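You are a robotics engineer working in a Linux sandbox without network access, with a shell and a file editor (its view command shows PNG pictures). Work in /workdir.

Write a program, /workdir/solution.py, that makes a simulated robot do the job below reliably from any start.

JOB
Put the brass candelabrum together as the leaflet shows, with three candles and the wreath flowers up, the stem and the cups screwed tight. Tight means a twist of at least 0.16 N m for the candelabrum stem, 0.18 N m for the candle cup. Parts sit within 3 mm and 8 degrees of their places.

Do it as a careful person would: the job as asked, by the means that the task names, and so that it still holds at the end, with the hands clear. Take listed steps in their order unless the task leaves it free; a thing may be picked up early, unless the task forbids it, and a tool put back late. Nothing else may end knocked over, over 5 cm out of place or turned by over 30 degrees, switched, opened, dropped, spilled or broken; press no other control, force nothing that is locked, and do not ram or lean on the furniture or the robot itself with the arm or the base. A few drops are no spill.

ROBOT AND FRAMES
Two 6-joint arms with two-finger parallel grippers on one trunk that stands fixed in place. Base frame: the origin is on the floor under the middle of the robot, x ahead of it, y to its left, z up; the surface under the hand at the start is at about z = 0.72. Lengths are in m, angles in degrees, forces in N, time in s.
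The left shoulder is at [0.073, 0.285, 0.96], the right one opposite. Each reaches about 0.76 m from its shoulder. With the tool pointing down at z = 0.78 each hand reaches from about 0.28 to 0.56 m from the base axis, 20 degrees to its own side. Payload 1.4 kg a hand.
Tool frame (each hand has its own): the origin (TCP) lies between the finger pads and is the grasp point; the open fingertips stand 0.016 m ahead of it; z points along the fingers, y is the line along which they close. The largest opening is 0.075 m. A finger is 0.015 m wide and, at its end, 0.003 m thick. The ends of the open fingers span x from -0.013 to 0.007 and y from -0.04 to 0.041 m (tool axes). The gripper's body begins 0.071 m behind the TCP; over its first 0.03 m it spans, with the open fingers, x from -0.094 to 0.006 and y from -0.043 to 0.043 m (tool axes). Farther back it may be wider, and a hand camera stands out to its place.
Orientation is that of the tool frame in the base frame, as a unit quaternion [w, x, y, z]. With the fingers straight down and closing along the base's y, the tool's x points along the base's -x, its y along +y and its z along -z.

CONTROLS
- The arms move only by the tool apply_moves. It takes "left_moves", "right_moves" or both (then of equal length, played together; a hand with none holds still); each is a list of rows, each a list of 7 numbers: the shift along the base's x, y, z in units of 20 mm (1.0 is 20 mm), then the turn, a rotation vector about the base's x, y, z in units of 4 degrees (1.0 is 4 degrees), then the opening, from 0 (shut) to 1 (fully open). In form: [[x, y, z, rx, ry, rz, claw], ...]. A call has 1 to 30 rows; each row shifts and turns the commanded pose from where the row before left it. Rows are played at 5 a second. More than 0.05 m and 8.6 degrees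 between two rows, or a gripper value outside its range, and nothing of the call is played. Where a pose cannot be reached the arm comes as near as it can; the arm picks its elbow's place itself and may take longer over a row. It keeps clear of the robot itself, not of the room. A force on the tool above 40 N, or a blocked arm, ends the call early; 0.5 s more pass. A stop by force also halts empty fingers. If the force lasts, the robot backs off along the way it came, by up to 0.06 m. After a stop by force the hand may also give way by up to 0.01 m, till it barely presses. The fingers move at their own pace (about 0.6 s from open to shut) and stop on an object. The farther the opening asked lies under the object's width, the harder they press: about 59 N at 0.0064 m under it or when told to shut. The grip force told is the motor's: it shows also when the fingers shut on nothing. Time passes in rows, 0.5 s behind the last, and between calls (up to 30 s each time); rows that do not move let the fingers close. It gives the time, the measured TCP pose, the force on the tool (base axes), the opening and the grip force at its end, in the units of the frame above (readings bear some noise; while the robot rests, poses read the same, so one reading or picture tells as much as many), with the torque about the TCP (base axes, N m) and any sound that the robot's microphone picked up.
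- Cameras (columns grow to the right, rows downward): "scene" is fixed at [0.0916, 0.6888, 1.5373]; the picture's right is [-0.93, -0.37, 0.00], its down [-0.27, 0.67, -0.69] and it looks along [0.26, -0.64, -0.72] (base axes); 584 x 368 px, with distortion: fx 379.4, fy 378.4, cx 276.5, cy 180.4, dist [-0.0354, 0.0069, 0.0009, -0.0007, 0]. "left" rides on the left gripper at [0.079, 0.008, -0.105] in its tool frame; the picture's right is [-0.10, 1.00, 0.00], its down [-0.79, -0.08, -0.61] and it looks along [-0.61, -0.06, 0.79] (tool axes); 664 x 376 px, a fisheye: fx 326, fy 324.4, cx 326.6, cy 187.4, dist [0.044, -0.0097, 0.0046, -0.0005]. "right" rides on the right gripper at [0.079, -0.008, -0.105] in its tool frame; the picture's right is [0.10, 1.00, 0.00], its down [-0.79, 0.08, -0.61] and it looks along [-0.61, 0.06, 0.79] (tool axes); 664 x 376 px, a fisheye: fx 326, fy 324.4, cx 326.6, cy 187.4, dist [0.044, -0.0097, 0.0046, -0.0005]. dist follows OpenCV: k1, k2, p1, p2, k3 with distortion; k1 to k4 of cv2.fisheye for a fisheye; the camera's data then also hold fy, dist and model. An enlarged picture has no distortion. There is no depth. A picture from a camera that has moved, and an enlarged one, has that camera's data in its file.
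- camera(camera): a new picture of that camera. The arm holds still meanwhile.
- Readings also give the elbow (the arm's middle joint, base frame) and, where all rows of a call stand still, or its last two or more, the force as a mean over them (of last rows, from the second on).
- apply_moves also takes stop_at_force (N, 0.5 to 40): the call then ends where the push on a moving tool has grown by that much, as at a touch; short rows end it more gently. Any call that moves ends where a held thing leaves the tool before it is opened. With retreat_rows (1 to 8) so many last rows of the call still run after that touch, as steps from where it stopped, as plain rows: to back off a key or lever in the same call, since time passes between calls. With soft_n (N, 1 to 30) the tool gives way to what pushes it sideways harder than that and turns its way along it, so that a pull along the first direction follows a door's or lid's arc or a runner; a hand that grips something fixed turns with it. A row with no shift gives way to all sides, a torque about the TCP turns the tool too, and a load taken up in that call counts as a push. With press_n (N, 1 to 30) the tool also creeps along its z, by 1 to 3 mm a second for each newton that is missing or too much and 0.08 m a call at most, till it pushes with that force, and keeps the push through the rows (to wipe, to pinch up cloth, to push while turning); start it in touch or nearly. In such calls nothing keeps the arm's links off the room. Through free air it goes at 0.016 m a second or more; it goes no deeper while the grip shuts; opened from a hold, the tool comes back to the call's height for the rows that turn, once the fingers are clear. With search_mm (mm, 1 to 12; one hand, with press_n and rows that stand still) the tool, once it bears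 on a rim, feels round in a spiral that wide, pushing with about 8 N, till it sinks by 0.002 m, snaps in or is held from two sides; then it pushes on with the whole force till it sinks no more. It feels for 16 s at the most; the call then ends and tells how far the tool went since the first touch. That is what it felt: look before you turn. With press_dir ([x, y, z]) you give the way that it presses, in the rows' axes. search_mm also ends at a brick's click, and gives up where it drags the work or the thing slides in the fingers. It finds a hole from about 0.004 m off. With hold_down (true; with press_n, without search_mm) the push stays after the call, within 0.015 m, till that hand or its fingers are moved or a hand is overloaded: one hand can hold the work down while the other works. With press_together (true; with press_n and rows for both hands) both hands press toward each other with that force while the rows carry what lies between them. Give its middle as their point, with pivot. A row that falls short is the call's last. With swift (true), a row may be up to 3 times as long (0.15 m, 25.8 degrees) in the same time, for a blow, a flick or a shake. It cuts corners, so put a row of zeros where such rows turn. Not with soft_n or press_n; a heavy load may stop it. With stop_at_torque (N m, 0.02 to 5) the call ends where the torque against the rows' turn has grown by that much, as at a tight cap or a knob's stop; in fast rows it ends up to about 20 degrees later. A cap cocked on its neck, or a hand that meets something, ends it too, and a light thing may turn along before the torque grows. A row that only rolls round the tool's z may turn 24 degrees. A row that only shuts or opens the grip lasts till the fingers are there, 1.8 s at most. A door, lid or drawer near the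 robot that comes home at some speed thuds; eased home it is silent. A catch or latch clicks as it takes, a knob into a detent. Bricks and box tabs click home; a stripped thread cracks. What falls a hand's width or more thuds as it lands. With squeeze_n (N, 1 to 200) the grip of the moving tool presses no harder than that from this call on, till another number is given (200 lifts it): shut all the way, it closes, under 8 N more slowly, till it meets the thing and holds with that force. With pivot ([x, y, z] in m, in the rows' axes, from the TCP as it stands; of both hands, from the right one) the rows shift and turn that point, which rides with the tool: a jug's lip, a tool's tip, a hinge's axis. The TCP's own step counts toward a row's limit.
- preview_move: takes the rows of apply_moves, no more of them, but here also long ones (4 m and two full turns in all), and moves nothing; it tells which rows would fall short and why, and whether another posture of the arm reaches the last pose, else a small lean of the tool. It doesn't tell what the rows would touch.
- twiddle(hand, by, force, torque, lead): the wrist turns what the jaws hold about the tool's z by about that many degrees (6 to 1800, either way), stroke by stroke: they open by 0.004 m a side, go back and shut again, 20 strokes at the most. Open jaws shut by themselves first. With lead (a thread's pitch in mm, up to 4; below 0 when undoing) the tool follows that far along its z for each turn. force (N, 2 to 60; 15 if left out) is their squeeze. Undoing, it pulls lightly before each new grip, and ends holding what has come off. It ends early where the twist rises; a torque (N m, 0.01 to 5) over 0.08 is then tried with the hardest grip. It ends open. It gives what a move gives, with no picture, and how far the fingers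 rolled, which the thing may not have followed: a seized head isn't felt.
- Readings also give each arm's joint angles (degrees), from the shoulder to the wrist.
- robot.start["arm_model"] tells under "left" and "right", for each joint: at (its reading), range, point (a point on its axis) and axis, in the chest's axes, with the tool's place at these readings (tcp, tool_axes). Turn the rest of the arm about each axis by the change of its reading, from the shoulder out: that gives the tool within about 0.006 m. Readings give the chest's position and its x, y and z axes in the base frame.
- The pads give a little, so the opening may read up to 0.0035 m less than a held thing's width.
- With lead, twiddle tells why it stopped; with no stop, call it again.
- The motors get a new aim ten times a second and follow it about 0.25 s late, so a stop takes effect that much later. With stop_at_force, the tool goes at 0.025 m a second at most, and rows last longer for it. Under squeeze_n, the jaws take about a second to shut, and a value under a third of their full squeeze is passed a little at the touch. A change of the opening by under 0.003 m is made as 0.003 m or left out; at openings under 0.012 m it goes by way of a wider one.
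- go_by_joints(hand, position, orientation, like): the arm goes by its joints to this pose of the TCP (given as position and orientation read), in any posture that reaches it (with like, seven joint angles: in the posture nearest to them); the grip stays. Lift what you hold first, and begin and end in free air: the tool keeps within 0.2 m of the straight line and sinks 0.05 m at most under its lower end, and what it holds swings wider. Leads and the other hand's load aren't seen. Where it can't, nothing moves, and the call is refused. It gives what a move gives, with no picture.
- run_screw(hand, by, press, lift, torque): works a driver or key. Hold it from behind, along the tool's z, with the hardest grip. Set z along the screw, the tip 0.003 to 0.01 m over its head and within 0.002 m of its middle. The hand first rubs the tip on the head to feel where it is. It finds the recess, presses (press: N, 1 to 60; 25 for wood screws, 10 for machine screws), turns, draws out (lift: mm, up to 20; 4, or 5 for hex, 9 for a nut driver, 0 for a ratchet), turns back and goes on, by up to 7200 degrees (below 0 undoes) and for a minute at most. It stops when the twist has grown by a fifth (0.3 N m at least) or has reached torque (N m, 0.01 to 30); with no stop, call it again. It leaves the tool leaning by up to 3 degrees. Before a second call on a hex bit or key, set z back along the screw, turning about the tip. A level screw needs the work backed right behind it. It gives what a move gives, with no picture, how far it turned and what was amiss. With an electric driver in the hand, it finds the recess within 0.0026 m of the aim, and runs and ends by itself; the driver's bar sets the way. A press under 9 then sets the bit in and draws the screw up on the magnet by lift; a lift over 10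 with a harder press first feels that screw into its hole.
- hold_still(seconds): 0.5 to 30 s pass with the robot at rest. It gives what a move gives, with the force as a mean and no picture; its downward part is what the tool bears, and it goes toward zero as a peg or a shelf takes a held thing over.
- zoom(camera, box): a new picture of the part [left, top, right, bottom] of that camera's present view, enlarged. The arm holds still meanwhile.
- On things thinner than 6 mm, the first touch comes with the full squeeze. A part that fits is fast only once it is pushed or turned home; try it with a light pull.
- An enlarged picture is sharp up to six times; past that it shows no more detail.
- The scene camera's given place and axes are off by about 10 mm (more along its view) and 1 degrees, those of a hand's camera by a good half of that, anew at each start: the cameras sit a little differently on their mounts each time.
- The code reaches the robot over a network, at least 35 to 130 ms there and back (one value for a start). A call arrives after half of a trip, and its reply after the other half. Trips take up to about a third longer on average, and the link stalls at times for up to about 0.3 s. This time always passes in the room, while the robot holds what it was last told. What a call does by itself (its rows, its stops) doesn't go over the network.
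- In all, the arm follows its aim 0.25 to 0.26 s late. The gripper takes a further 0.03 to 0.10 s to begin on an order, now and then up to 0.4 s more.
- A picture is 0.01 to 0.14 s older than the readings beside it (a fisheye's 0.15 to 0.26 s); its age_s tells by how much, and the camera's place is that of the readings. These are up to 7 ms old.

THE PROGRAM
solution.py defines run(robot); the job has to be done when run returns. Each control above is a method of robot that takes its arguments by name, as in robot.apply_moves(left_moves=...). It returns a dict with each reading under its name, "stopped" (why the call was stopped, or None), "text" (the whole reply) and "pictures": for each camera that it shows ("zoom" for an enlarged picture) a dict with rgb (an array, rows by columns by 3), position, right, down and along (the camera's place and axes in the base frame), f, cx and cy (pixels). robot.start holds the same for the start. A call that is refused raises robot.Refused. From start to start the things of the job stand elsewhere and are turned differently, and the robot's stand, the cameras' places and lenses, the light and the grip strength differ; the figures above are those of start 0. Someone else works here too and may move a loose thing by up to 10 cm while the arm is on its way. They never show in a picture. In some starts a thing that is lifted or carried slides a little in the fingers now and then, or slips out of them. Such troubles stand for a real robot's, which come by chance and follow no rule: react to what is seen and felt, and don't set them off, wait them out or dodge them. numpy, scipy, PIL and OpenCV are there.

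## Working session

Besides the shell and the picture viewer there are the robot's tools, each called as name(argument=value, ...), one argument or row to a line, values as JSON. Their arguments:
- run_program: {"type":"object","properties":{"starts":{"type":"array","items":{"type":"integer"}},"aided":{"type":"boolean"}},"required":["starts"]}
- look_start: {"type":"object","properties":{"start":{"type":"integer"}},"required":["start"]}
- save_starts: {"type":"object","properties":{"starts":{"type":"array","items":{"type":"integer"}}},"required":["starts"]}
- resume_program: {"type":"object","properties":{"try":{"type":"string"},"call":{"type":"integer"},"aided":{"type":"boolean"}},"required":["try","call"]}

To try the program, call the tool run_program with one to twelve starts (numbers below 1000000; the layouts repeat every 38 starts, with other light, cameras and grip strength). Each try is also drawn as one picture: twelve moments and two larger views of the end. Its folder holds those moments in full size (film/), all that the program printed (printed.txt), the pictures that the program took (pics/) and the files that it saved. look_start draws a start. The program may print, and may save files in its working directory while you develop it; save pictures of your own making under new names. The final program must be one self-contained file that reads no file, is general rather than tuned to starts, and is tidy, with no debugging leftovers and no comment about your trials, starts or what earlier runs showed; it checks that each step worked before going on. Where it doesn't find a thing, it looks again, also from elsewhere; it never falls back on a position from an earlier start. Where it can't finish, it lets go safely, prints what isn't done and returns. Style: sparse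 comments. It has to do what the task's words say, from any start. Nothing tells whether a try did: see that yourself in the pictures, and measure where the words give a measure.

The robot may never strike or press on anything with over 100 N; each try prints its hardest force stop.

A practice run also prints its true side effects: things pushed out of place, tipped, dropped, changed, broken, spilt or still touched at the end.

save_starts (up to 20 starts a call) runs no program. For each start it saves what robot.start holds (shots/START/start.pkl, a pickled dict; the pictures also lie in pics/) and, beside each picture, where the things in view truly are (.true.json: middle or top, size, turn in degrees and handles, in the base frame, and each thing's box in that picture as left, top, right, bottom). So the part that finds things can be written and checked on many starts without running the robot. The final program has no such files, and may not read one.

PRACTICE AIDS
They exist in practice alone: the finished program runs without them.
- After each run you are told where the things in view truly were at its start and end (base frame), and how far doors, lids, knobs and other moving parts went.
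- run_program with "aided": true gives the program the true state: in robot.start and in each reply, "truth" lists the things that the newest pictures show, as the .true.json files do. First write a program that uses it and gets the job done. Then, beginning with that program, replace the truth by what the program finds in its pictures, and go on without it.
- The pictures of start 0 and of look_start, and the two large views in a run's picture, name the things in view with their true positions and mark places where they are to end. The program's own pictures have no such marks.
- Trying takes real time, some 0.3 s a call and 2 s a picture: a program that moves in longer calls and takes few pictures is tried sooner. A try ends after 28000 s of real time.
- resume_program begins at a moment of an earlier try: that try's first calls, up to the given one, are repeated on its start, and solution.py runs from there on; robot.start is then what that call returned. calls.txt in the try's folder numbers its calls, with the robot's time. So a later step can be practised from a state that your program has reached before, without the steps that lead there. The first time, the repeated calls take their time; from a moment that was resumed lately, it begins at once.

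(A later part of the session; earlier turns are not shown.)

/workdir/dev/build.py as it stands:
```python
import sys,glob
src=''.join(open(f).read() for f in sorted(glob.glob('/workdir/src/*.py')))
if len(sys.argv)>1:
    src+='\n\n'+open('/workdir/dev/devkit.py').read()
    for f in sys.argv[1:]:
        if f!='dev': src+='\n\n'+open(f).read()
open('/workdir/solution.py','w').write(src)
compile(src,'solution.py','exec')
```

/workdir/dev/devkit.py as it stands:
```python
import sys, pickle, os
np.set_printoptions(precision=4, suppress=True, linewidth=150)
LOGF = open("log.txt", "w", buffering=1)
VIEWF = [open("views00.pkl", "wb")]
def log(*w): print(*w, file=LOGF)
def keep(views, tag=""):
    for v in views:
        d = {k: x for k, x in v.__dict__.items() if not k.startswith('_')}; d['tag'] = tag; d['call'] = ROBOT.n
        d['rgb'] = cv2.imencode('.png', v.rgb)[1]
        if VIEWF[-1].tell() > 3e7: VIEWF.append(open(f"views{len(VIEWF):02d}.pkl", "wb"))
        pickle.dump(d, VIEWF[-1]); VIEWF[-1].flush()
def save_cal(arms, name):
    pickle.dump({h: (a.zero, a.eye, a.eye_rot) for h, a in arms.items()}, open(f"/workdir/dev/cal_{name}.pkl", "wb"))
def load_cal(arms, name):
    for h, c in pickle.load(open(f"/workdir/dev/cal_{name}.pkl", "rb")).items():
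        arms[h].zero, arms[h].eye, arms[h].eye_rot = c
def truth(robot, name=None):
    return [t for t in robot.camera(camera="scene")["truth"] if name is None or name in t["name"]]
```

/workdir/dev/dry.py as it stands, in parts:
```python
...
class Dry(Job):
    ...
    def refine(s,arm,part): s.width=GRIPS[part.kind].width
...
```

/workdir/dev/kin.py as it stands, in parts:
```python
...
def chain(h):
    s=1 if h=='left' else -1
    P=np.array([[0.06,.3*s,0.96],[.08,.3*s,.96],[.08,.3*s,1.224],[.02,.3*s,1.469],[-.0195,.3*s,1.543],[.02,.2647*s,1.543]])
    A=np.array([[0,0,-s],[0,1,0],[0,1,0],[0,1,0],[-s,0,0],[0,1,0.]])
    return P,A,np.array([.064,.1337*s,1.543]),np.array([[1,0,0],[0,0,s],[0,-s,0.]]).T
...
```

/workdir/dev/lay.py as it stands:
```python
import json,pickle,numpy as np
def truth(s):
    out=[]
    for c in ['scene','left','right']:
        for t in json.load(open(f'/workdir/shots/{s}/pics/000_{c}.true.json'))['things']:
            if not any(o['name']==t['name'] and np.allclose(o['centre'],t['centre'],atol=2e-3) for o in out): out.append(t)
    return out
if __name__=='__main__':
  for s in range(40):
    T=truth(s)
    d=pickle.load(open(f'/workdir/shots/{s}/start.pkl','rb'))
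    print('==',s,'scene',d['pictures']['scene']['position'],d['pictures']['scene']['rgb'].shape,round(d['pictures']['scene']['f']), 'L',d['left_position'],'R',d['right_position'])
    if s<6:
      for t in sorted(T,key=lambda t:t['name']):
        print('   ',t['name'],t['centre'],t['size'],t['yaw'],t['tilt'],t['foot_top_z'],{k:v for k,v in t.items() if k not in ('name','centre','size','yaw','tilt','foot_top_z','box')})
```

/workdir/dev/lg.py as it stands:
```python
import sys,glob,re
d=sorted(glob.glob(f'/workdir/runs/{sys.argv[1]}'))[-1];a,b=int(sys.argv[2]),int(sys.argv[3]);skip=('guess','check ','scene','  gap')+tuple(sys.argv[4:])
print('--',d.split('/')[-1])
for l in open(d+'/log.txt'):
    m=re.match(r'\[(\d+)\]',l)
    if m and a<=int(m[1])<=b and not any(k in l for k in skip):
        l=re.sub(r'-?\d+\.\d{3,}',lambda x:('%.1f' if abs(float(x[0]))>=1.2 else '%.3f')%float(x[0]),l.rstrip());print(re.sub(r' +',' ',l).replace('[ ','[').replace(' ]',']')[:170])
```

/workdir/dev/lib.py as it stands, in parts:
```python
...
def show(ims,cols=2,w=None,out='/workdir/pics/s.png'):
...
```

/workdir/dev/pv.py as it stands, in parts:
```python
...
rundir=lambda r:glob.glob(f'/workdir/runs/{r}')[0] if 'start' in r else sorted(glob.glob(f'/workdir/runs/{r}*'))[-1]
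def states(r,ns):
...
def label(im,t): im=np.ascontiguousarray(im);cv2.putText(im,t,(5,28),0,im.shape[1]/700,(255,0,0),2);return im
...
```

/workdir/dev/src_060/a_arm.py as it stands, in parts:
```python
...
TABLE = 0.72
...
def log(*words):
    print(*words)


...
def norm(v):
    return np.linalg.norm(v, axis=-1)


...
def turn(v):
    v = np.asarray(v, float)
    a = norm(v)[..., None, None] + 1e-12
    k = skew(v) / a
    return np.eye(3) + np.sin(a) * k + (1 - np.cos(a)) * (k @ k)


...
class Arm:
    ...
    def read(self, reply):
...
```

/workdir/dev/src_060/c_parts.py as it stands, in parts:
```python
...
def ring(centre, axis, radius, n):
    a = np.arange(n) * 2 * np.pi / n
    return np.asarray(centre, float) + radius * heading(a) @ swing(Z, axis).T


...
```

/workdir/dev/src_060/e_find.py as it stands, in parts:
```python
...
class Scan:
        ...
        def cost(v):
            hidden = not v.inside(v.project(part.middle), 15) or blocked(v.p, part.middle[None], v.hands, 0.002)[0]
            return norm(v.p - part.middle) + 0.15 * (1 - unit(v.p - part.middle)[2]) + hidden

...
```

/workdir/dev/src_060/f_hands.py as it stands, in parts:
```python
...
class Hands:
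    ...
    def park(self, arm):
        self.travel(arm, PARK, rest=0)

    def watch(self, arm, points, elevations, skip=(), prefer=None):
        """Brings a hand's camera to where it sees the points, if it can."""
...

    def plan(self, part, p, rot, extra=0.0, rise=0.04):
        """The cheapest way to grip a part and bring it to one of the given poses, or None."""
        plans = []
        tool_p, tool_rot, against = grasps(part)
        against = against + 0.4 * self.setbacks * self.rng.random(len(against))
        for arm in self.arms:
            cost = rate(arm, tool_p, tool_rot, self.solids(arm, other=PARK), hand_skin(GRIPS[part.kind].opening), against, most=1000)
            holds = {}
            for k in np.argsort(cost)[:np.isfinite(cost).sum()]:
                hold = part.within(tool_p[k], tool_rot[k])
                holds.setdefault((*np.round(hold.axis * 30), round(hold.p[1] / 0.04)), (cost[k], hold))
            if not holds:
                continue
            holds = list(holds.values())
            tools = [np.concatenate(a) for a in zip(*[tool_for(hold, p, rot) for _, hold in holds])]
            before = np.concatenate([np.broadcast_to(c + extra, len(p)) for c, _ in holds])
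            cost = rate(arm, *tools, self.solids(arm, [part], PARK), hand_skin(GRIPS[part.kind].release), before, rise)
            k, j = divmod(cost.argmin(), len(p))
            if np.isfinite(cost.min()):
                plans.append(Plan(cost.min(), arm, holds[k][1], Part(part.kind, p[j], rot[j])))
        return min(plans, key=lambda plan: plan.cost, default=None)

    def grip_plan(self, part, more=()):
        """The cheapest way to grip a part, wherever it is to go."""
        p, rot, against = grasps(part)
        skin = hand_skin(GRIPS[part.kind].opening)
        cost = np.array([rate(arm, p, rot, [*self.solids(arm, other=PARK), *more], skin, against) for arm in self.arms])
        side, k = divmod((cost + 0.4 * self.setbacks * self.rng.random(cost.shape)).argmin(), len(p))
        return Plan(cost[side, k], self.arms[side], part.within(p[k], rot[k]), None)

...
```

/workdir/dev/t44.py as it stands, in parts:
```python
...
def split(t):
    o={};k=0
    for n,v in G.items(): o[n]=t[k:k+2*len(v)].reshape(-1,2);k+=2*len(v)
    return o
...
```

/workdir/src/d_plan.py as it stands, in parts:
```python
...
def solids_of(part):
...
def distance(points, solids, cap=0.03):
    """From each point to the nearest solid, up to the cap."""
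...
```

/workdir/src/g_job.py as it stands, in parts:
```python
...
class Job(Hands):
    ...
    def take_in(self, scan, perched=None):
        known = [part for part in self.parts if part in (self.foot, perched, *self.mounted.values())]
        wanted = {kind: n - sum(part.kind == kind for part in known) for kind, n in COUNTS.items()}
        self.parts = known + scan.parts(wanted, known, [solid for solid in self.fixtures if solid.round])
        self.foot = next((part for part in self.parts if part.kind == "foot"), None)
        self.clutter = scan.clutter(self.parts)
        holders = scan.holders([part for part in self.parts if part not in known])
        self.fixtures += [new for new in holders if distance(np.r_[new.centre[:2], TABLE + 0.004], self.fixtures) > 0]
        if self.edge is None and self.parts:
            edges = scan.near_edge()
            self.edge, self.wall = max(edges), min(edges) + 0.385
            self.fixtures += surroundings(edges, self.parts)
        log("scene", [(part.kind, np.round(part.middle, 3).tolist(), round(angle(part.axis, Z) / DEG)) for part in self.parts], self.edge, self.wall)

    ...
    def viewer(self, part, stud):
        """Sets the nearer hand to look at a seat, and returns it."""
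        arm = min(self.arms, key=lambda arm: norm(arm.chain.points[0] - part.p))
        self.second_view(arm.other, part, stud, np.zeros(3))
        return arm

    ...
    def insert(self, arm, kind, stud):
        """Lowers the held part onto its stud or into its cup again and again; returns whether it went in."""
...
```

```bash
cd /workdir && cat > dev/t52.py <<'E'
import sys;ARGS=sys.argv[1:];sys.argv=['']
__name__='x';exec(open('dev/pv.py').read())
import re
for r in sorted(os.path.basename(d) for d in glob.glob('runs/'+ARGS[0]+'*')):
    L=open(rundir(r)+'/log.txt').read().splitlines();ev=[]
    for l in L:
        m=re.match(r'\[(\d+)\]\s+(screw|stroke|tighten) (.*)',l)
        if m and (m[2]!='stroke' or m[3].startswith('True')): ev.append((int(m[1]),m[2],m[3].split()))
    S=states(r,[e[0] for e in ev]);out=''
    for n,k,w in ev:
        if k=='screw': kind,stud,hand=w[0],int(w[1]),w[2];out+=f'\n{r} {kind}{stud} lean{w[5]}:';prev=None;continue
        j=S[n];a=j.arms[hand=='right'];T=a.reply['truth']
        g=lambda name:min([t for t in T if name in t['name']],key=lambda t:norm(np.array(t['centre'])-a.p),default={'yaw':np.nan})['yaw']
        ys=np.array([g(kind)-g('foot' if kind=='stem' else 'cross' if stud else 'stem'),g('foot')])
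        d=(prev-ys+180)%360-180 if prev is not None else None;prev=ys
        out+=f" {k[0]}{w[0][0] if k[0]=='t' else ''}{w[1]}"+(f"({d[0]:.0f},{d[1]:.0f})" if d is not None else '')
    print(out,end='')
E
python3 dev/t52.py 060
```

```text
060_start0 stem0 lean0: s1064 tF12.2(11,0) tT5.8(6,0) tT2.5(0,0)
060_start0 cup0 lean10: s1080 tF12.5(10,0) tF13.4(0,0) tF11.1(7,0) tF11.6(6,0) s1130(0,0) tF13.4(0,0) tT4.7(0,0)
060_start0 cup1 lean0: s1167 tT7.6(8,0) tT0.1(0,0)
060_start0 cup-1 lean0: s1102 tT1.3(1,0)
060_start1 stem0 lean0: s1073 tF11.5(11,0) tT0.7(2,-1)
060_start1 cup0 lean0: s1095 tF11.1(10,0) tT2.2(1,0)
060_start1 cup1 lean0: s1088 tF11.4(8,0) tF13.1(1,0) tT4.4(0,0)
060_start1 cup-1 lean0: s1097 tT3.0(2,0)
060_start28 stem0 lean0: s1073 tF12.4(12,0) tT7.0(4,0) tT0.3(1,0)
060_start28 cup0 lean10: s1074 tF12.2(11,0) tF13.8(1,0) tF11.1(5,0) tT-0.0(0,0)
060_start28 cup1 lean0: s1089 tF12.7(6,0) tT7.7(2,0) tT0.4(0,0)
060_start28 cup-1 lean0: s1097 tF11.1(9,0) tT-0.2(0,0)
060_start5 stem0 lean0: s1065 tF12.3(12,0) tF11.1(4,0) tF10.4(0,0) tT0.1(0,0)
060_start5 cup0 lean0: s1080 tF11.8(11,0) tF13.0(3,0) tT10.5(2,0) tT6.8(5,0) s1186(0,0) tF11.9(0,0) tT6.5(1,0) tT0.2(0,0)
060_start5 cup1 lean0: s1086 tT1.3(1,0)
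060_start5 cup-1 lean0: s1086 tT0.9(1,0)
060_start6 stem0 lean10: s1065 tF12.7(12,0) tT8.6(6,0) tT2.4(1,0)
060_start6 cup0 lean10: s1079 tT2.4(2,0)
060_start6 cup1 lean0: s1092 tT1.2(1,0)
060_start6 cup-1 lean0: s1087 tT0.3(0,0)
060_start7 stem0 lean10: s1064 tF12.6(12,0) tF11.5(8,0) tF12.4(0,0) tT0.3(0,0)
060_start7 cup0 lean10: s1073 tF12.2(7,0) tF10.7(8,0) tT-0.1(0,0)
060_start7 cup1 lean0: s1085 tT0.6(0,0)
060_start7 cup-1 lean10: s1094 tT0.7(1,0)
```

```bash
cd /workdir
cat dev/plotlay.py | head -30; python3 dev/lg.py 060_start7 0 312 measure watch peck stroke tighten down gap pick poses refine sits wreath | cut -c1-420 | head -40
```

```text
import sys; sys.path.insert(0,'/workdir/dev')
from lay import truth
import numpy as np, cv2
def draw(s,S=230):
    W,H=int(1.3*S),int(0.75*S)
    im=np.full((H,W,3),255,np.uint8)
    P=lambda x,y:(int((0.68-y)*S),int((0.8-x)*S))
    for x in [0.2,0.4,0.6]: cv2.line(im,P(x,-1),P(x,1),(225,225,225))
    for y in [-0.3,0,0.3]: cv2.line(im,P(0,y),P(1,y),(225,225,225))
    col={'candelabrum foot':(0,160,220),'box wreath':(0,150,0),'cross arm':(200,0,0),'drip pan':(0,0,255),'table candle':(0,200,200),'candelabrum stem':(200,0,200),'candle cup':(0,0,0)}
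    for t in truth(s):
        c=t['centre'];sz=t['size'];a=np.radians(t['yaw']);n=t['name']
        k=col.get(n,(130,130,130))
        if n in('candelabrum foot','box wreath','drip pan','table candle'):
            cv2.circle(im,P(c[0],c[1]),int(sz[0]/2*S),k,-1 if (n=='drip pan' and (t['tilt']>3 or c[2]>0.728)) else 1)
        else:
            if t['tilt']==90: sz=[sz[2],sz[0]]
            u=np.array([np.cos(a),np.sin(a)]);v=np.array([-u[1],u[0]])
            pts=[P(*(np.array(c[:2])+i*u*sz[0]/2+j*v*sz[1]/2)) for i,j in[(1,1),(1,-1),(-1,-1),(-1,1)]]
            cv2.polylines(im,[np.array(pts)],True,k)
    cv2.putText(im,str(s),(3,15),0,0.5,(0,0,0)); cv2.rectangle(im,(0,0),(W-1,H-1),(0,0,0))
    return im
ims=[draw(s) for s in range(40)]
cv2.imwrite('pics/lay.png',np.vstack([np.hstack(ims[i:i+5]) for i in range(0,40,5)]))
-- 060_start7
[60] calibration 3585 3941 0.140
[60] left [-2.46 0.23 0.3 3.68 -1.08 -2.9] [9.8 -1.5 -6.1] [-0.5 -0.01 0.33]
[60] right [1.66 -0.22 -0.3 -0.53 -0.85 3.99] [3.7 5.3 -7.9] [0.27 0.28 0.31]
[60] left [-0.06 -0.23 -0.1 0.15 0.07 -0.03] [0.3 0. -1.8] [0. 0.07 0.]
[60] right [-0.07 -0.22 0.21 -0.31 -0.02 -0.12] [0.4 -0.1 -1.8] [0.01 0.07 -0.01]
[60] spot [0.548 0.146 0.72] 89.6 [[0.46 0.01 0.72]] [15.8]
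[75] == done ('foot', 0)
[75] room pan [0.516 -0.124 0.731] None
[75] room pan [0.363 0.039 0.720] [0.416 0.28 0.72]
[89] plan stem 0 [np.float64(0.71)] left (array([0.460, 0.010, 0.75]), array([0., 0., 1.]))
[113] screw stem 0 left 59 -131 10
[166] == done ('stem', 0)
[189] room pan [0.516 -0.124 0.731] None
[189] plan cross 0 [np.float64(4.7)] left (array([0.461, 0.010, 0.818]), array([0., 0., 1.]))
[214] == done ('cross', 0)
[214] plan pan 1 [np.float64(0.4), np.float64(0.66)] left (array([0.462, 0.097, 0.817]), array([0., 0., 1.]))
[286] == done ('pan', 1)
[286] plan pan -1 [np.float64(0.47)] right (array([0.464, -0.078, 0.816]), array([0., 0., 1.]))
[312] == done ('pan', -1)
[312] !! setback ('pan', 0) neither hand can bring a pan to its place
```

```bash
cd /workdir && cat > dev/top.py <<'E'
# usage: top.py RUN_startS:n[,n] ... -> pics/s.png top view of the believed scene
import sys;ARGS=sys.argv[1:];sys.argv=['']
__name__='x';exec(open('dev/pv.py').read())
def top(j,txt='',S=700):
    im=np.full((int(.6*S),int(1.3*S),3),255,np.uint8)
    gx,gy=np.meshgrid(.72-np.arange(im.shape[0])/S,.65-np.arange(im.shape[1])/S,indexing='ij')
    for solids,col in((j.fixtures,(150,150,150)),(j.clutter,(255,80,80)),([s for p in j.parts for s in solids_of(p)],(220,160,0))):
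        for h,w in((.25,.25),(.1,.45),(.04,.7),(.012,1),(.003,1)):
            m=distance(np.dstack([gx,gy,0*gx+TABLE+h]),solids)<0
            im[m]=np.array(col)*w+255*(1-w)
    for x in(.2,.3,.4,.5,.6): im[int((.72-x)*S),::4]=0
    for y in np.arange(-.6,.61,.1): im[::4,int((.65-y)*S)]=0
    return label(im,txt)
ims=[]
for a in ARGS:
    r,ns=a.split(':');ns=[int(n) for n in ns.split(',')]
    for n,j in states(r,ns).items(): ims.append(top(j,f'{r}:{n}'))
if ims: show(ims,2,800)
E
python3 dev/top.py 060_start7:61,312
```

```text
(no output)
```

View /workdir/pics/s.png

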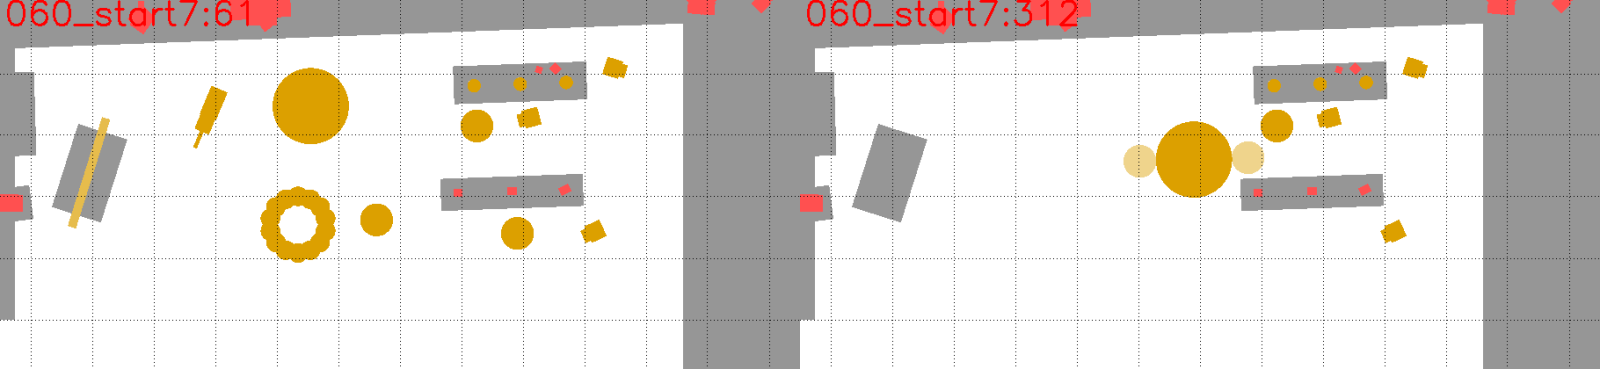

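```bash
cd /workdir && cat src/e_find.py
```

```text
# ---------------------------------------------------------------- finding the things

CELL = 0.002
GRID = np.stack(np.meshgrid(np.arange(0.11, 0.76, CELL), np.arange(-0.62, 0.7, CELL), TABLE, indexing="ij"), -1)[:, :, 0]
GOLD, GREEN, WOOD, CLOTH = range(4)
COUNTS = {"foot": 1, "wreath": 1, "cross": 1, "stem": 1, "candle": 3, "pan": 3, "cup": 3}
SIZES = {"foot": 0.062, "stem": 0.055, "wreath": 0.06, "cross": 0.1, "pan": 0.028, "cup": 0.024, "candle": 0.06}
# Per kind and whether it lies: the height it rests at, the slices (mm) that show it, the step of the turns tried.
POSES = {
    ("foot", False): (0.0, (5,), 360), ("wreath", False): (0.0, (14,), 360), ("cross", False): (0.062, (26, 52, 72), 4),
    ("stem", True): (0.0145, (14,), 8), ("stem", False): (0.0, (14, 52, 72), 360), ("pan", False): (0.0, (8,), 360),
    ("candle", True): (0.011, (14,), 8), ("candle", False): (0.006, (52, 95), 360),
    ("cup", True): (0.0145, (14,), 15), ("cup", False): (0.0, (14, 26), 360),
}
PROPPED = spread_of(0.005, 0.005, 0.2, 0.2)


def lying(yaw):
    along = heading(np.asarray(yaw, float))
    return np.stack([Z + 0 * along, np.cross(along, Z), along], -1)


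def lies(part):
    return bool(abs(part.axis[2]) < 0.5)


def inverted(part):
    return bool(part.axis[2] <= -0.5)


def sunk(part):
    """What speaks against a pose that reaches into the table."""
    return 50 * max(TABLE - 0.002 - np.vstack(part.pieces())[:, 2].min(), 0)


def flipped(part):
    """The part turned end for end."""
    return Part(part.kind, part.at(part.height), part.rot * [1, -1, -1])


def at_rest(part, shift=0.005, rise=3e-4):
    return spread_of(shift, rise, 0.003, 0.2 if part.kind == "cross" or part.axis[2] < 0.98 else 1e-3)


def footprint(pieces, corner=GRID[0, 0], size=GRID.shape[:2]):
    mask = np.zeros(size, np.uint8)
    for piece in pieces:
        paint(mask, (piece - corner)[:, 1::-1] / CELL)
    return mask > 0


def patches(mask, least):
    labels, count = ndimage.label(mask)
    return [cells for cells in (GRID[labels == k] for k in range(1, count + 1)) if len(cells) >= least]


def box_around(cells, height):
    centre, size, yaw = cv2.minAreaRect(np.float32(cells[:, :2]))
    return box([*centre, TABLE + height / 2], np.r_[np.add(size, CELL), height] / 2, turn(Z * yaw * DEG))


def best_pose(part, views, others):
    """How well close-ups show a part at rest, and its pose; it takes several to tell a lean or an overturn."""
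    if part.kind == "wreath":
        wreath = flipped(part) if inverted(part) else part.copy()
        if fit_flowers(wreath, views, at_rest(wreath)) >= 3:
            return 1.0, wreath
        points = ring(wreath.at(0.014), wreath.axis, 0.044, 60)
        seen = np.array([v.inside(v.project(points)) & ~blocked(v.p, points, v.hands, 0.003) for v in views])
        green = np.array([leafy(sample(balanced(v), v.project(points))) for v in views])
        return 0.75 * (green & seen).sum() / max(seen.sum(), 1), flipped(wreath)
    trials, spread = ([part.copy()], at_rest(part, 0.004, 0.001)) if len(views) == 1 else ([part.copy(), flipped(part)], PROPPED)
    loose = leeway([3e-4, 1e-3, 1e-3][:len(views)])
    scores = [seek([trial], views, [spread], others, loose).shares[0] - sunk(trial) for trial in trials]
    log("   poses", np.round(scores, 2), [(np.round(k.axis, 2), round(k.middle[2], 4)) for k in trials])
    return max(scores), trials[np.argmax(scores)]


class Scan:
    """Level slices above the table: in each cell the share of the views that show gold, green, wood or cloth."""

    def __init__(self, views, hidden, screens=(), doubt=5e-4):
        self.views, self.doubt, self.layers, self.slices = views, doubt, [], {}
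        for v in views:
            image = balanced(v)
            red, green, blue = np.moveaxis(image, -1, 0)
            white, yellow, leaf = np.percentile(blue[::4, ::4], 80), yellowness(image), leafy(image)
            wood = (red > 1.13 * green) & (green < 0.6 * white) & ((yellow < 0.25) | (red > 1.6 * green))
            covered = hidden[v.hand].astype(np.uint8)
            for piece in screens:
                if ((piece - v.p) @ v.rot[:, 2]).min() > 0.03:
                    paint(covered, v.project(piece))
            seen = cv2.dilate(covered, np.ones((7, 7), np.uint8)) == 0
            seen[[0, -1]] = seen[:, [0, -1]] = False
            colours = np.stack([(yellow > 0.25) & ~leaf, leaf, wood, (np.abs(yellow) < 0.07) & (blue > 0.5 * white)], -1)
            self.layers.append(((colours & seen[..., None]).astype(np.uint8) * 255, seen.astype(np.uint8) * 255))
        self.wood = patches(ndimage.binary_opening(self.slice(8)[..., WOOD] > 0.55, iterations=3), 150)

    def slice(self, mm):
        if mm not in self.slices:
            total, count = np.zeros(GRID.shape[:2] + (4,), np.float32), np.zeros(GRID.shape[:2], np.float32)
            for v, (colours, seen) in zip(self.views, self.layers):
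                points = GRID + Z * mm * MM
                far = norm(points - v.p)
                near = (far < 0.6) & (v.p[2] - points[..., 2] > 0.35 * far)
                pixels = v.project(points[near])
                total[near] += sample(colours, pixels)
                count[near] += sample(seen, pixels)
            self.slices[mm] = total / np.maximum(count, 500)[..., None]
        return self.slices[mm]

    def guesses(self, kind, flat):
        """The places where the slices look most like a part at rest, each with its likeness."""
        height, levels, step = POSES[kind, flat]
        n = int(SIZES[kind] / CELL) + 8
        yaws = np.arange(0, 360 if kind == "stem" else 180, step) * DEG
        models = [Part(kind, Z * height, lying(yaw) if flat else turn(Z * yaw)) for yaw in yaws]
        likeness = np.zeros((len(yaws),) + GRID.shape[:2], np.float32)
        for model, score in zip(models, likeness):
            model.p[:2] -= model.middle[:2]
            for mm in levels:
                cut = [piece for piece in model.pieces() if piece[:, 2].min() <= mm * MM <= piece[:, 2].max()]
                inside = footprint(cut, -np.full(3, n * CELL), (2 * n + 1,) * 2)
                away = ndimage.distance_transform_edt(~inside)
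                band = (away > 1.5) & (away < 4.5)
                image = np.ascontiguousarray(self.slice(mm)[..., GREEN if kind == "wreath" else GOLD])
                score += cv2.filter2D(image, -1, np.float32(inside / inside.sum() - band / band.sum())) / len(levels)
        best = likeness.max(0)
        for i, j in np.argwhere((best == ndimage.maximum_filter(best, 15)) & (best > 0.25)):
            model = models[likeness[:, i, j].argmax()]
            yield float(best[i, j]), Part(kind, GRID[i, j] + model.p, model.rot)

    def nearest(self, part):
        def cost(v):
            hidden = not v.inside(v.project(part.middle), 15) or blocked(v.p, part.middle[None], v.hands, 0.002)[0]
            return norm(v.p - part.middle) + 0.15 * (1 - unit(v.p - part.middle)[2]) + hidden

        return sorted(self.views, key=cost)[:6]

    def propped(self, part):
        """Whether a small part may be leaning on a wooden holder."""
        return (part.kind == "pan" or lies(part)) and any(norm((cells - part.middle)[:, :2]).min() < 0.036 for cells in self.wood)

    def check(self, guess, others):
        """The pose near a guess that fits the views best, and how well it does."""
        views = self.nearest(guess)
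        if guess.kind == "wreath":
            return (0.8 if fit_flowers(guess, views, at_rest(guess)) >= 3 else 0.4), guess
        others = [other for other in others if norm(other.middle - guess.middle) < 0.16]
        starts = [guess, flipped(guess)] if guess.kind in ("pan", "cup") or guess.kind == "candle" and lies(guess) else [guess]
        trials = [(part, at_rest(part), 0.05 * inverted(part)) for part in starts]
        if self.propped(guess):
            trials += [(Part(part.kind, part.p + Z * 0.004, part.rot), PROPPED, 0.06) for part in starts]
        loose = leeway([self.doubt] * len(views))
        scores = [fit([part], views, [spread], others, 0.005, 7, loose).shares[0] - handicap - sunk(part) for part, spread, handicap in trials]
        log("   check", guess.kind, np.round(scores, 2), trials[np.argmax(scores)][0].middle)
        return max(scores), trials[np.argmax(scores)][0]

    def parts(self, wanted, known=(), posts=()):
        """Up to so many loose parts of each kind; a wooden post, which is yellow too, is none."""
        found = []
        guesses = [pair for kind, flat in POSES if wanted[kind] for pair in self.guesses(kind, flat)]
        for likeness, guess in sorted(guesses, key=lambda pair: -pair[0] - 3 * SIZES[pair[1].kind]):
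            solids = [solid for part in (*found, *known) for solid in solids_of(part)] + [*posts] * (guess.kind != "cross")
            if sum(part.kind == guess.kind for part in found) < wanted[guess.kind] and distance(guess.middle, solids) > 0.004:
                score, part = self.check(guess, [*found, *known])
                log("  guess", guess.kind, round(likeness, 2), round(score, 2))
                if score > 0.35 and likeness + score > 1.05:
                    found.append(part)
        return found

    def near_edge(self):
        """How far ahead the table begins, on the right and on the left."""
        cloth = self.slice(0)[..., CLOTH]
        return [GRID[(cloth[:, np.abs(GRID[0, :, 1] - y) < 0.15].mean(1) > 0.4).argmax(), 0, 0] for y in (-0.27, 0.27)]

    def holders(self, parts):
        """Solids for the wooden things; their heights follow from what they hold."""
        crosses = [part for part in parts if part.kind == "cross"]
        solids = [drum(cross.at(-0.06), cross.at(0.016), 0.012) for cross in crosses]
        for cells in self.wood:
            slab = box_around(cells, 0.2)
            if any(part.kind == "candle" and distance(part.p + Z * 0.02, [slab]) < -0.008 for part in parts):
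                solids.append(box_around(cells, 0.026))
            elif any(norm((cells - cross.p)[:, :2]).max() < 0.1 for cross in crosses):
                solids.append(box_around(cells, 0.012))
            else:
                solids.append(box_around(cells, 0.008 if slab.centre[1] < 0.25 else 0.13))
        return solids

    def clutter(self, parts):
        """Solids for the yellow things that are none of the parts."""
        known = ndimage.binary_dilation(footprint([piece for part in parts for piece in part.pieces()]), iterations=3)
        known |= ndimage.binary_dilation(footprint([piece for part in parts for piece in part.pieces() if piece[:, 2].max() > TABLE + 0.04]), iterations=6)
        solids, standing = [], ~known
        for mm, top in ((14, 0.024), (26, 0.045), (52, 0.07), (72, 0.095), (95, 0.14)):
            standing = standing & (self.slice(mm)[..., GOLD] > 0.75)
            solids += [box_around(cells, top) for cells in patches(standing, 12 if mm < 20 else 40)]
            standing = ndimage.binary_dilation(standing, iterations=3) & ~known
        return solids


def leaflet(points):
    """A solid for the leaflet, which leans back and bears most of the points found above the table."""
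    points = points[(points[:, 2] > TABLE + 0.025) & (norm(points - [0.65, 0.25, 0.85]) < 0.4)]
    rots = turn(np.outer(np.arange(-30, 30, 0.5) * DEG, Z)) @ turn(Y * 30 * DEG)
    depths = points @ rots[:, :, 0].T
    on = np.abs(depths - np.median(depths, 0)) < 0.004
    k = on.sum(0).argmax()
    own = points[on[:, k]] @ rots[k]
    centre = rots[k] @ (own.min(0) + own.max(0)) / 2
    return box(centre + rots[k][:, 2] * (0.85 - centre[2]) / rots[k][2, 2], (0.007, np.ptp(own[:, 1]) / 2 + 0.05, 0.165), rots[k])


def surroundings(edges, parts):
    """Solids for the neighbours' easels across the table, and for what stands on both sides."""
    rot = turn(Z * (edges[0] - edges[1]) / 0.54)
    ys = [part.middle[1] for part in parts]
    return [box(rot @ (np.mean(edges) + 0.605, 0, TABLE), (0.2, 1, 0.012), rot),
            box(rot @ (np.mean(edges) + 0.628, 0, 0.85), (0.2, 1, 0.14), rot),
            box((0.5, min(min(ys) - 0.06, -0.46) - 0.3, 0.74), (0.4, 0.3, 0.035)),
            box((0.5, max(max(ys) + 0.12, 0.5) + 0.3, 0.78), (0.3, 0.3, 0.07))]


def recalibrate(arms, views, parts, effect, covariance):
    """Improves the calibration by the outlines of parts that rest at known heights."""
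    covariance = 9 * covariance
    doubt = effect @ covariance @ effect.T + leeway([4e-4] * len(views))
    fit(parts, views, [at_rest(part, 0.01) for part in parts], rounds=7, loose=doubt)
    moved = np.concatenate([np.r_[v.fitted[0] - v.p, turn_of(v.fitted[1] @ v.rot.T)] for v in views])
    correct(arms, views, covariance @ effect.T @ np.linalg.solve(doubt, moved))
```

```bash
cd /workdir && cat > /tmp/e.py <<'E'
import sys; sys.path.insert(0,'dev'); from ed import *
sub('f_hands','''    def plan(self, part, p, rot, extra=0.0, rise=0.04):''','''    def nearer(self, part):
        return min(self.arms, key=lambda arm: norm(arm.chain.points[0] - part.p))

    def whim(self, rots):
        """A random liking for some turns of the hand, so that a grip that keeps failing gives way to another."""
        return 0.8 * max(self.setbacks - 1, 0) * (3 + (rots * turn(self.rng.normal(0, 2, 3))).sum((-1, -2)))

    def plan(self, part, p, rot, extra=0.0, rise=0.04):''')
sub('f_hands','''against = against + 0.4 * self.setbacks * self.rng.random(len(against))''','''against = against + self.whim(tool_rot)''')
sub('f_hands','''skin, against) for arm in self.arms])
        side, k = divmod((cost + 0.4 * self.setbacks * self.rng.random(cost.shape)).argmin(), len(p))''','''skin, against + self.whim(rot)) for arm in self.arms])
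        side, k = divmod(cost.argmin(), len(p))''')
sub('g_job','''        arm = min(self.arms, key=lambda arm: norm(arm.chain.points[0] - part.p))
''','''        arm = self.nearer(part)
''')
sub('g_job','''        log("scene",''','''        for part in filter(inverted, self.parts):
            with contextlib.suppress(Trouble):
                self.park(self.nearer(part).other)
                self.watch(self.nearer(part), ring(part.middle + Z * 0.008, Z, 0.02, 6), (30, 50), [part])
                self.refine(self.nearer(part), part)
        log("scene",''')
E
python3 /tmp/e.py; cat dev/dryall.sh; cat dev/dry.py; cat dev/full.py
```

```text
export OMP_NUM_THREADS=1 OPENBLAS_NUM_THREADS=1; cd /workdir
(python3 dev/dry.py q $(seq 0 2 37) > /tmp/d0.txt & python3 dev/dry.py q $(seq 1 2 37) > /tmp/d1.txt; wait); sort -n /tmp/d0.txt /tmp/d1.txt | tr -d "'{}" | cut -c1-260
import sys;ARGS=sys.argv[1:]
exec(open('/workdir/dev/lib.py').read());exec(open('/workdir/dev/ykit.py').read())
import time,traceback;sys.path.insert(0,'/workdir/dev');import lay
LINES=[]
def log(*w): LINES.append(' '.join(map(str,w)))
class Refused(Exception): pass
class FR:
    Refused=Refused
    def __init__(s,n): s.start=pickle.load(open(f'/workdir/shots/{n}/start.pkl','rb'))
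ST=collections.Counter()
def follow(s,path,rest=0,free=True,push=(0,0,0),**o):
    path=np.atleast_2d(path);ST['rows']+=len(path)+rest+3;ST['calls']+=1
    if np.minimum(path-LOW,HIGH-path).min()<-2*DEG: log('LIMIT',np.round(path[-1]/DEG))
    stop=None
    if 'stop_at_torque' in o:
        if o['stop_at_torque']>.2 or JOB.turned[JOB.key]>950*DEG: path=path[:1];stop='torque'
    s.motor=path[-1].copy();s.slack=np.zeros(6)
    if s.part: s.part.place(s.hold,*s.pose)
    return stop
def grip(s,opening,force=None):
    s.opening=float(np.clip(opening,0,OPENING));ST['rows']+=6;ST['calls']+=1
    s.gap=s.opening or JOB.width
Arm.follow=follow;Arm.grip=grip;Arm.wait=lambda s,rows=2:ST.update(rows=rows+3,calls=1);Arm.zoom=lambda *a:None
class Dry(Job):
    def explore(s):
        T=lay.truth(s.n);s.parts,_=from_truth(T)
        for a in s.arms: a.follow(PARK)
        names={t['name']:t for t in T};s.foot=next(p for p in s.parts if p.kind=='foot')
        for p in s.parts:
            if p.axis[2]<.5: p.p[2]=TABLE+.0145
            if p.kind=='cross': s.fixtures+=[box([*p.p[:2],.726],[.07,.04,.006],p.rot),drum(p.at(-.06),p.at(.016),.012)]
        for k,h in(('candle block',.026),('drip pan board',.008)):
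            if k in names:
                t=names[k];s.fixtures.append(box([*t['centre'][:2],TABLE+h/2],[t['size'][0]/2,t['size'][1]/2,h/2],turn(Z*t['yaw']*DEG)))
                if h<.01: s.fixtures+=[box(np.array(t['centre'])+k*.085*heading(np.array(t['yaw']*DEG)),[.006,.006,.013]) for k in(-1,0,1)]
            else: log('no',k)
        if 'drip pan board' in names:
            b=names['drip pan board'];bc=np.array(b['centre']);bx=heading(np.array(b['yaw']*DEG))
            for t in T:
                if t['name']=='drip pan' and t['tilt']>2:
                    p=min(s.parts,key=lambda p:norm(p.middle-t['centre']));d=np.array(t['centre'])-bc;d[2]=0;near=bx*np.clip(d@bx,-.085,.085);out=unit(d-near)
                    p.rot=turn(np.cross(Z,out)*t['tilt']*DEG);p.p=np.array(t['centre'])-p.axis*.0055
        places=np.array([p.middle for p in s.parts])
        sh=np.round((names['drip pan board']['centre'][0]-.31)/.05)*.05 if 'drip pan board' in names else np.ceil((places[:,0].max()-.545)/.05)*.05
        s.edge=.167+max(sh,0);s.wall=s.edge+.385
        s.fixtures+=surroundings([s.edge]*2,s.parts)+[box((s.edge+.405+.075,.3,.85),(.007,.25,.165),turn(Y*30*DEG))]
        log('have',collections.Counter(p.kind for p in s.parts),s.edge,s.wall)
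        for k,n in COUNTS.items():
            m=n-sum(p.kind==k for p in s.parts)
            for st in [st for st in STEPS if st[0]==k][::-1][:m]: s.done.add(st)
    def look_again(s):
        if s.setbacks>1: s.setbacks=9;raise Trouble('x')
    def refine(s,arm,part): s.width=GRIPS[part.kind].width
    def measure(s,arm,part,stud,views=None,doubt=1):
        if arm.part is not part: part.p=s.place_of(part.kind,stud);part.rot=swing(part.axis,Z)@part.rot
        return np.eye(3)*1e-8
    def screw(s,kind,stud): s.width=KNOBS[kind][1];return Job.screw(s,kind,stud)
    def install(s,*key):
        s.key=key;t=time.time()
        try: return Job.install(s,*key)
        finally: log('   time',round(time.time()-t,1))
def plan_pic(job,title=''):
    im=np.full(GRID.shape[:2]+(3,),255,np.uint8)
    for h,col in((.003,(200,200,255)),(.02,(120,120,255)),(.08,(255,0,0))):
        m=distance(GRID+Z*h,job.fixtures+job.clutter)<0;im[m&~ndimage.binary_erosion(m)]=col
    for p in job.parts:
        m=footprint(p.pieces());im[m&~ndimage.binary_erosion(m)]=(0,0,0) if p in job.mounted.values() else (0,160,0)
        if p.kind=='cup' and lies(p): im[footprint(p.pieces()[-1:])]=(255,0,255)
    im[int((job.edge-.11)/CELL)]=0
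    for a in job.arms: im[np.abs(norm((GRID-a.chain.points[0])[...,:2])-.48)<.001]=(200,200,200)
    im=np.ascontiguousarray(im[:290,20:-50][::-1,::-1]);cv2.putText(im,title,(5,20),0,.6,(0,0,0));return im
for n in map(int,ARGS[1:] if __name__=='__main__' else []):
    LINES.clear();ST.clear();JOB=Dry(FR(n));JOB.n=n;t=time.time();err=''
    try: JOB.explore();JOB.work(Refused);JOB.finish(Refused)
    except Trouble as e: err='STOP '+str(e)
    except Exception: err=traceback.format_exc()
    os.makedirs('/tmp/dry',exist_ok=True);cv2.imwrite(f'/tmp/dry/{n}.png',plan_pic(JOB,f'{n} {JOB.key}'));open(f'/tmp/dry/{n}.txt','w').write('\n'.join(LINES)+'\n')
    if ARGS[0]=='v': print('\n'.join(l for l in LINES if not any(k in l for k in('stroke','peck','down','gap','tighten','sits','wreath '))))
    print(n,'done',len(JOB.done),round(time.time()-t),'s',dict(ST),'moved' if any(l.startswith('pick foot') for l in LINES) else '',np.round(JOB.foot.p[:2],2),'restage',[l.split()[1] for l in LINES if l.startswith('restage')],'room',[l.split()[1]+('X' if 'None' in l else '') for l in LINES if l.startswith('room')],'watch',sum('watch' in l for l in LINES),sorted({l[11:] for l in LINES if l[:2] in('!!','LI')}),err if 'Trace' in err else '',flush=True)
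def main(robot):
    if globals().get('FROM'): job=thaw(FROM,CALL,robot)
    else: job=Job(robot);robot.job=job
    try:
        if not globals().get('FROM'): job.explore()
        job.work(robot.Refused)
    except (Trouble,robot.Refused) as t: log('STOPPED',t)
    job.finish(robot.Refused)
    log('LEFT',[s for s in STEPS if s not in job.done]);print('LEFT',[s for s in STEPS if s not in job.done])
```

```bash
cd /workdir && timeout 570 bash dev/dryall.sh > /tmp/dryall.txt 2>&1 & sleep 1; cd /workdir; sed -n 60,200p src/b_view.py
```

```text
def own_fingers(views):
    """The pixels that stay dark in all of a hand's pictures."""
    bright = np.sort([cv2.GaussianBlur(v.rgb.max(-1), (0, 0), 1) for v in views], axis=0)[-2]
    labels, _ = ndimage.label(bright < 0.42 * np.percentile(bright, 75))
    return np.isin(labels, np.setdiff1d(labels[-1], [0]))


def feature_tracks(views, hidden):
    """Points of the room seen in several views: per sighting its view, track and ray."""
    sift = cv2.SIFT_create(1200, contrastThreshold=0.02)
    found = []
    for v in views:
        mask = 255 - 255 * cv2.dilate(hidden[v.hand].astype(np.uint8), np.ones((13, 13), np.uint8))
        points, marks = sift.detectAndCompute(cv2.cvtColor(v.rgb, cv2.COLOR_RGB2GRAY), mask)
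        rays = v.own_rays(np.array([k.pt for k in points]) - 0.25)
        found.append((rays, np.sqrt(marks / marks.sum(1, keepdims=True))))
    first = np.r_[0, np.cumsum([len(rays) for rays, _ in found])]
    links = []
    for i, j in itertools.combinations(range(len(views)), 2):
        like = found[i][1] @ found[j][1].T
        a, b = np.arange(len(like)), like.argmax(1)
        best, mutual = like[a, b], like.argmax(0)[b] == a
        like[a, b] = 0
        ra, rb = found[i][0], found[j][0][b]
        plane = unit(np.cross(ra @ views[i].rot.T, views[j].p - views[i].p))
        ok = mutual & (1 - best < 0.62 * (1 - like.max(1))) & (np.abs((plane * (rb @ views[j].rot.T)).sum(1)) < 0.2)
        if ok.sum() < 14:
            continue
        _, fits = cv2.findEssentialMat(ra[ok, :2] / ra[ok, 2:], rb[ok, :2] / rb[ok, 2:], np.eye(3), cv2.RANSAC, 0.99, 0.003)
        if fits is not None and fits.sum() >= 12:
            links.append(np.c_[first[i] + a[ok], first[j] + b[ok]][fits.ravel() > 0])
    if len(links) < len(views):
        raise Trouble("the pictures have too little in common to calibrate the arms")
    links = np.vstack(links)
    graph = sparse.coo_matrix((np.ones(len(links)), links.T), shape=(first[-1],) * 2)
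    track = sparse.csgraph.connected_components(graph, directed=False)[1]
    view = np.repeat(np.arange(len(views)), np.diff(first))
    count = np.bincount(track)
    distinct = np.bincount(np.unique(np.c_[track, view], axis=0)[:, 0])
    keep = ((count >= 2) & (count == distinct))[track]
    return view[keep], np.unique(track[keep], return_inverse=True)[1], np.vstack([rays for rays, _ in found])[keep]


def calibrate(arms, views, hidden):
    """Bundle adjustment of the joints' zeros and the cameras' mounts.

    Returns the points of the room, and how the corrections move the views with their covariance.
    """
    view, track, seen = feature_tracks(views, hidden)
    n, names = len(views), list(arms)
    across = unit(np.cross(seen, Y))
    across = np.stack([across, np.cross(seen, across)], 1)
    x = np.zeros(24 + 6 * n)
    spread = np.r_[np.tile([0.025] * 6 + [0.005] * 3 + [0.008] * 3, 2), np.tile([3e-4] * 3 + [1e-3] * 3, n)]

    def cameras():
        places, rots, effect = [], [], np.zeros((n, 6, len(x)))
        for i, v in enumerate(views):
            arm, o, own = arms[v.hand], 12 * names.index(v.hand), 24 + 6 * i
            q = v.bent + arm.zero + x[o:o + 6]
            p, rot = arm.chain.pose(q)
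            eye = p + rot @ (arm.eye + x[o + 6:o + 9])
            places.append(eye + x[own:own + 3])
            rots.append(turn(x[own + 3:own + 6]) @ rot @ turn(x[o + 9:o + 12]) @ arm.eye_rot)
            effect[i, :, o:o + 6] = arm.chain.jacobian(q, eye)
            effect[i, :3, o + 6:o + 9] = effect[i, 3:, o + 9:o + 12] = rot
            effect[i, :, own:own + 6] = np.eye(6)
        return np.array(places)[view], np.array(rots)[view], effect.reshape(6 * n, -1)

    rows = np.arange(2 * len(view)).repeat(9)
    cols = np.c_[6 * view[:, None] + np.arange(6), 6 * n + 3 * track[:, None] + np.arange(3)].repeat(2, 0).ravel()
    for it in range(20):
        p, rot, effect = cameras()
        ray = np.einsum("nij,nj->ni", rot, seen)
        if it in (0, 4, 8):
            off = np.eye(3) - ray[:, :, None] * ray[:, None, :]
            lhs, rhs = np.zeros((track.max() + 1, 3, 3)), np.zeros((track.max() + 1, 3, 1))
            np.add.at(lhs, track, off + 1e-6 * np.eye(3))
            np.add.at(rhs, track, off @ p[..., None] + 1e-6 * (p + ray)[..., None])
            points = np.linalg.solve(lhs, rhs)[..., 0]
        far = norm(points[track] - p)
        toward = unit(points[track] - p)
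        sides = np.einsum("nkj,nij->nki", across, rot)
        miss = np.einsum("nki,ni->nk", sides, toward)
        usable = ((toward * ray).sum(1) > 0.9) & (far > 0.1)
        weight = usable / np.sqrt(1 + (norm(miss) / max(0.0015, 0.06 * 0.68 ** it)) ** 2) / 0.0011
        by_point = (sides - miss[:, :, None] * toward[:, None, :]) / np.maximum(far, 0.1)[:, None, None]
        blocks = np.concatenate([-by_point, sides @ skew(toward), by_point], 2) * weight[:, None, None]
        jac = sparse.csr_matrix((blocks.ravel(), (rows, cols)))
        cam, pts, res = jac[:, :6 * n], jac[:, 6 * n:], (miss * weight[:, None]).ravel()
        own = (pts.T @ pts + 30 * sparse.identity(pts.shape[1])).tobsr((3, 3))
        own = sparse.bsr_matrix((np.linalg.inv(own.data), own.indices, own.indptr))
        mixed = cam.T @ pts
        lhs = effect.T @ (cam.T @ cam - mixed @ own @ mixed.T).toarray() @ effect + np.diag(spread ** -2)
        step = -np.linalg.solve(lhs, effect.T @ (cam.T @ res - mixed @ (own @ (pts.T @ res))) + x / spread ** 2)
        points = points - (own @ (pts.T @ res + mixed.T @ (effect @ step))).reshape(-1, 3)
        x += step
    good = usable & (norm(miss) < 0.003)
    if good.mean() < 0.5:
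        raise Trouble("the arms could not be calibrated")
    log("calibration", good.sum(), len(good), np.median(norm(miss)) * 326)
    correct(arms, views, x[:24])
    return points[np.bincount(track, good) >= 3], effect[:, :24], np.linalg.inv(lhs)[:24, :24]


def correct(arms, views, x):
    for arm, own in zip(arms.values(), x.reshape(2, 12)):
        arm.zero = arm.zero + own[:6]
        arm.eye, arm.eye_rot = arm.eye + own[6:9], turn(own[9:]) @ arm.eye_rot
        log("  ", arm.hand, np.round(own[:6] / DEG, 2), np.round(own[6:9] / MM, 1), np.round(own[9:] / DEG, 2))
    for v in views:
        v.place(arms[v.hand])


SURVEY = np.array([
    [46, 4, 109, 66, 90, 46], [12, 21, 99, 38, 63, 96], [-41, 8, 119, 46, 60, 88], [-18, 38, 67, 85, 83, 34],
    [15, 35, 70, 75, 92, -18], [16, 32, 65, 82, 96, -70], [50, 22, 96, 33, 115, -95], [42, 32, 91, 42, 120, -95],
    [8, 11, 122, 33, 124, -94], [-6, 30, 94, 68, 125, -94], [-4, 29, 77, 70, 117, -94], [-19, 31, 72, 71, 104, -83],
    [-18, 23, 87, 51, 109, -92], [-8, -13, 129, 61, 104, -2]]) * DEG
PARK = np.array([-25, -15, 112, 70, 90, 0]) * DEG


def survey(arm):
    views = []
    for q in SURVEY:
        arm.follow(arm.sweep(q), rest=2)
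        views.append(arm.look())
    arm.follow(arm.sweep(PARK))
    return views
```

```bash
pkill -f dryall; pkill -f dry.py; cd /workdir && bash dev/dryall.sh > /tmp/dryall.txt 2>&1; cut -c1-200 /tmp/dryall.txt | sed 's/ s rows.*calls: [0-9]*//'
```

```text
0 done 13 28 moved [ 0.43 -0.04] restage [cup] room [pan, cup] watch 15 [] 
1 done 13 27 moved [ 0.34 -0.03] restage [stem, cup] room [pan] watch 15 [] 
2 done 13 25  [ 0.33 -0.06] restage [cup] room [pan, cup] watch 15 [] 
3 done 13 14 moved [0.38 0.02] restage [] room [pan] watch 15 [] 
4 done 13 20 moved [0.35 0.  ] restage [] room [pan, cup] watch 15 [] 
5 done 13 45 moved [ 0.39 -0.02] restage [stem, cup, cup] room [cup] watch 15 [] 
6 done 13 27 moved [0.45 0.03] restage [stem] room [pan, cup] watch 14 [] 
7 done 13 19 moved [ 0.35 -0.07] restage [cup] room [pan, pan] watch 15 [] 
8 done 13 23  [ 0.33 -0.02] restage [stem] room [cup] watch 15 [] 
9 done 13 25 moved [ 0.36 -0.02] restage [cup] room [cup] watch 15 [] 
10 done 13 19 moved [ 0.35 -0.05] restage [cup] room [pan, pan] watch 15 [] 
11 done 13 16 moved [0.37 0.  ] restage [] room [pan, pan] watch 15 [] 
12 done 13 32  [ 0.38 -0.03] restage [stem, cup] room [pan, cup] watch 15 [] 
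13 done 13 22 moved [0.43 0.  ] restage [stem] room [pan, pan, cup] watch 15 [] 
14 done 13 36 moved [0.37 0.  ] restage [cup] room [pan, pan, cup, cup] watch 15 [] 
15 done 13 23 moved [0.36 0.04] restage [stem, cup] room [pan] watch 15 [] 
16 done 13 29 moved [0.33 0.06] restage [cup] room [pan, cup, cup] watch 15 [] 
17 done 13 26 moved [ 0.38 -0.06] restage [] room [pan, cup, cup] watch 15 [] 
18 done 13 37 moved [ 0.33 -0.08] restage [cup, cup] room [cup] watch 15 [] 
19 done 13 21 moved [ 0.32 -0.1 ] restage [cup] room [cup] watch 15 [] 
20 done 13 45 moved [ 0.34 -0.03] restage [cup, cup] room [pan, cup] watch 15 [] 
21 done 13 37 moved [0.44 0.09] restage [stem] room [pan, cup, cup, cup] watch 15 [] 
22 done 13 30 moved [0.34 0.08] restage [cup] room [pan, cup] watch 15 [] 
23 done 13 40 moved [ 0.35 -0.03] restage [cup, cup] room [] watch 15 [] 
24 done 13 26 moved [0.32 0.06] restage [cup] room [pan] watch 15 [] 
25 done 13 21 moved [ 0.35 -0.03] restage [cup] room [] watch 15 [] 
26 done 13 28 moved [ 0.33 -0.05] restage [cup] room [cup] watch 15 [] 
27 done 13 25 moved [0.36 0.05] restage [] room [pan, pan, cup] watch 15 [] 
28 done 13 21 moved [ 0.47 -0.06] restage [] room [cup] watch 15 [] 
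29 done 13 45 moved [0.36 0.01] restage [cup, cup] room [cup] watch 15 [] 
30 done 13 31 moved [ 0.35 -0.01] restage [] room [pan, cup, cup] watch 15 [] 
31 done 13 20 moved [0.33 0.04] restage [cup] room [pan] watch 15 [] 
32 done 13 38  [ 0.37 -0.05] restage [stem, cup] room [cup] watch 15 [] 
33 done 13 20  [ 0.36 -0.02] restage [cup] room [] watch 15 [] 
34 done 13 33  [0.33 0.08] restage [cup] room [cup] watch 15 [] 
35 done 13 31 moved [ 0.32 -0.05] restage [cup] room [pan, cup] watch 15 [] 
36 done 13 22 moved [0.35 0.09] restage [] room [cup] watch 15 [] 
37 done 13 35 moved [0.41 0.03] restage [cup] room [pan, pan, cup] watch 15 [] 
```

```bash
cd /workdir && python3 dev/build.py dev/jkit.py dev/full.py && python3 -c "import ast;ast.parse(open('solution.py').read())" && df -h . | tail -1 && du -sh runs
```

```text
/dev/vda        252G  5.7G   76G   7% /
4.1G	runs
```

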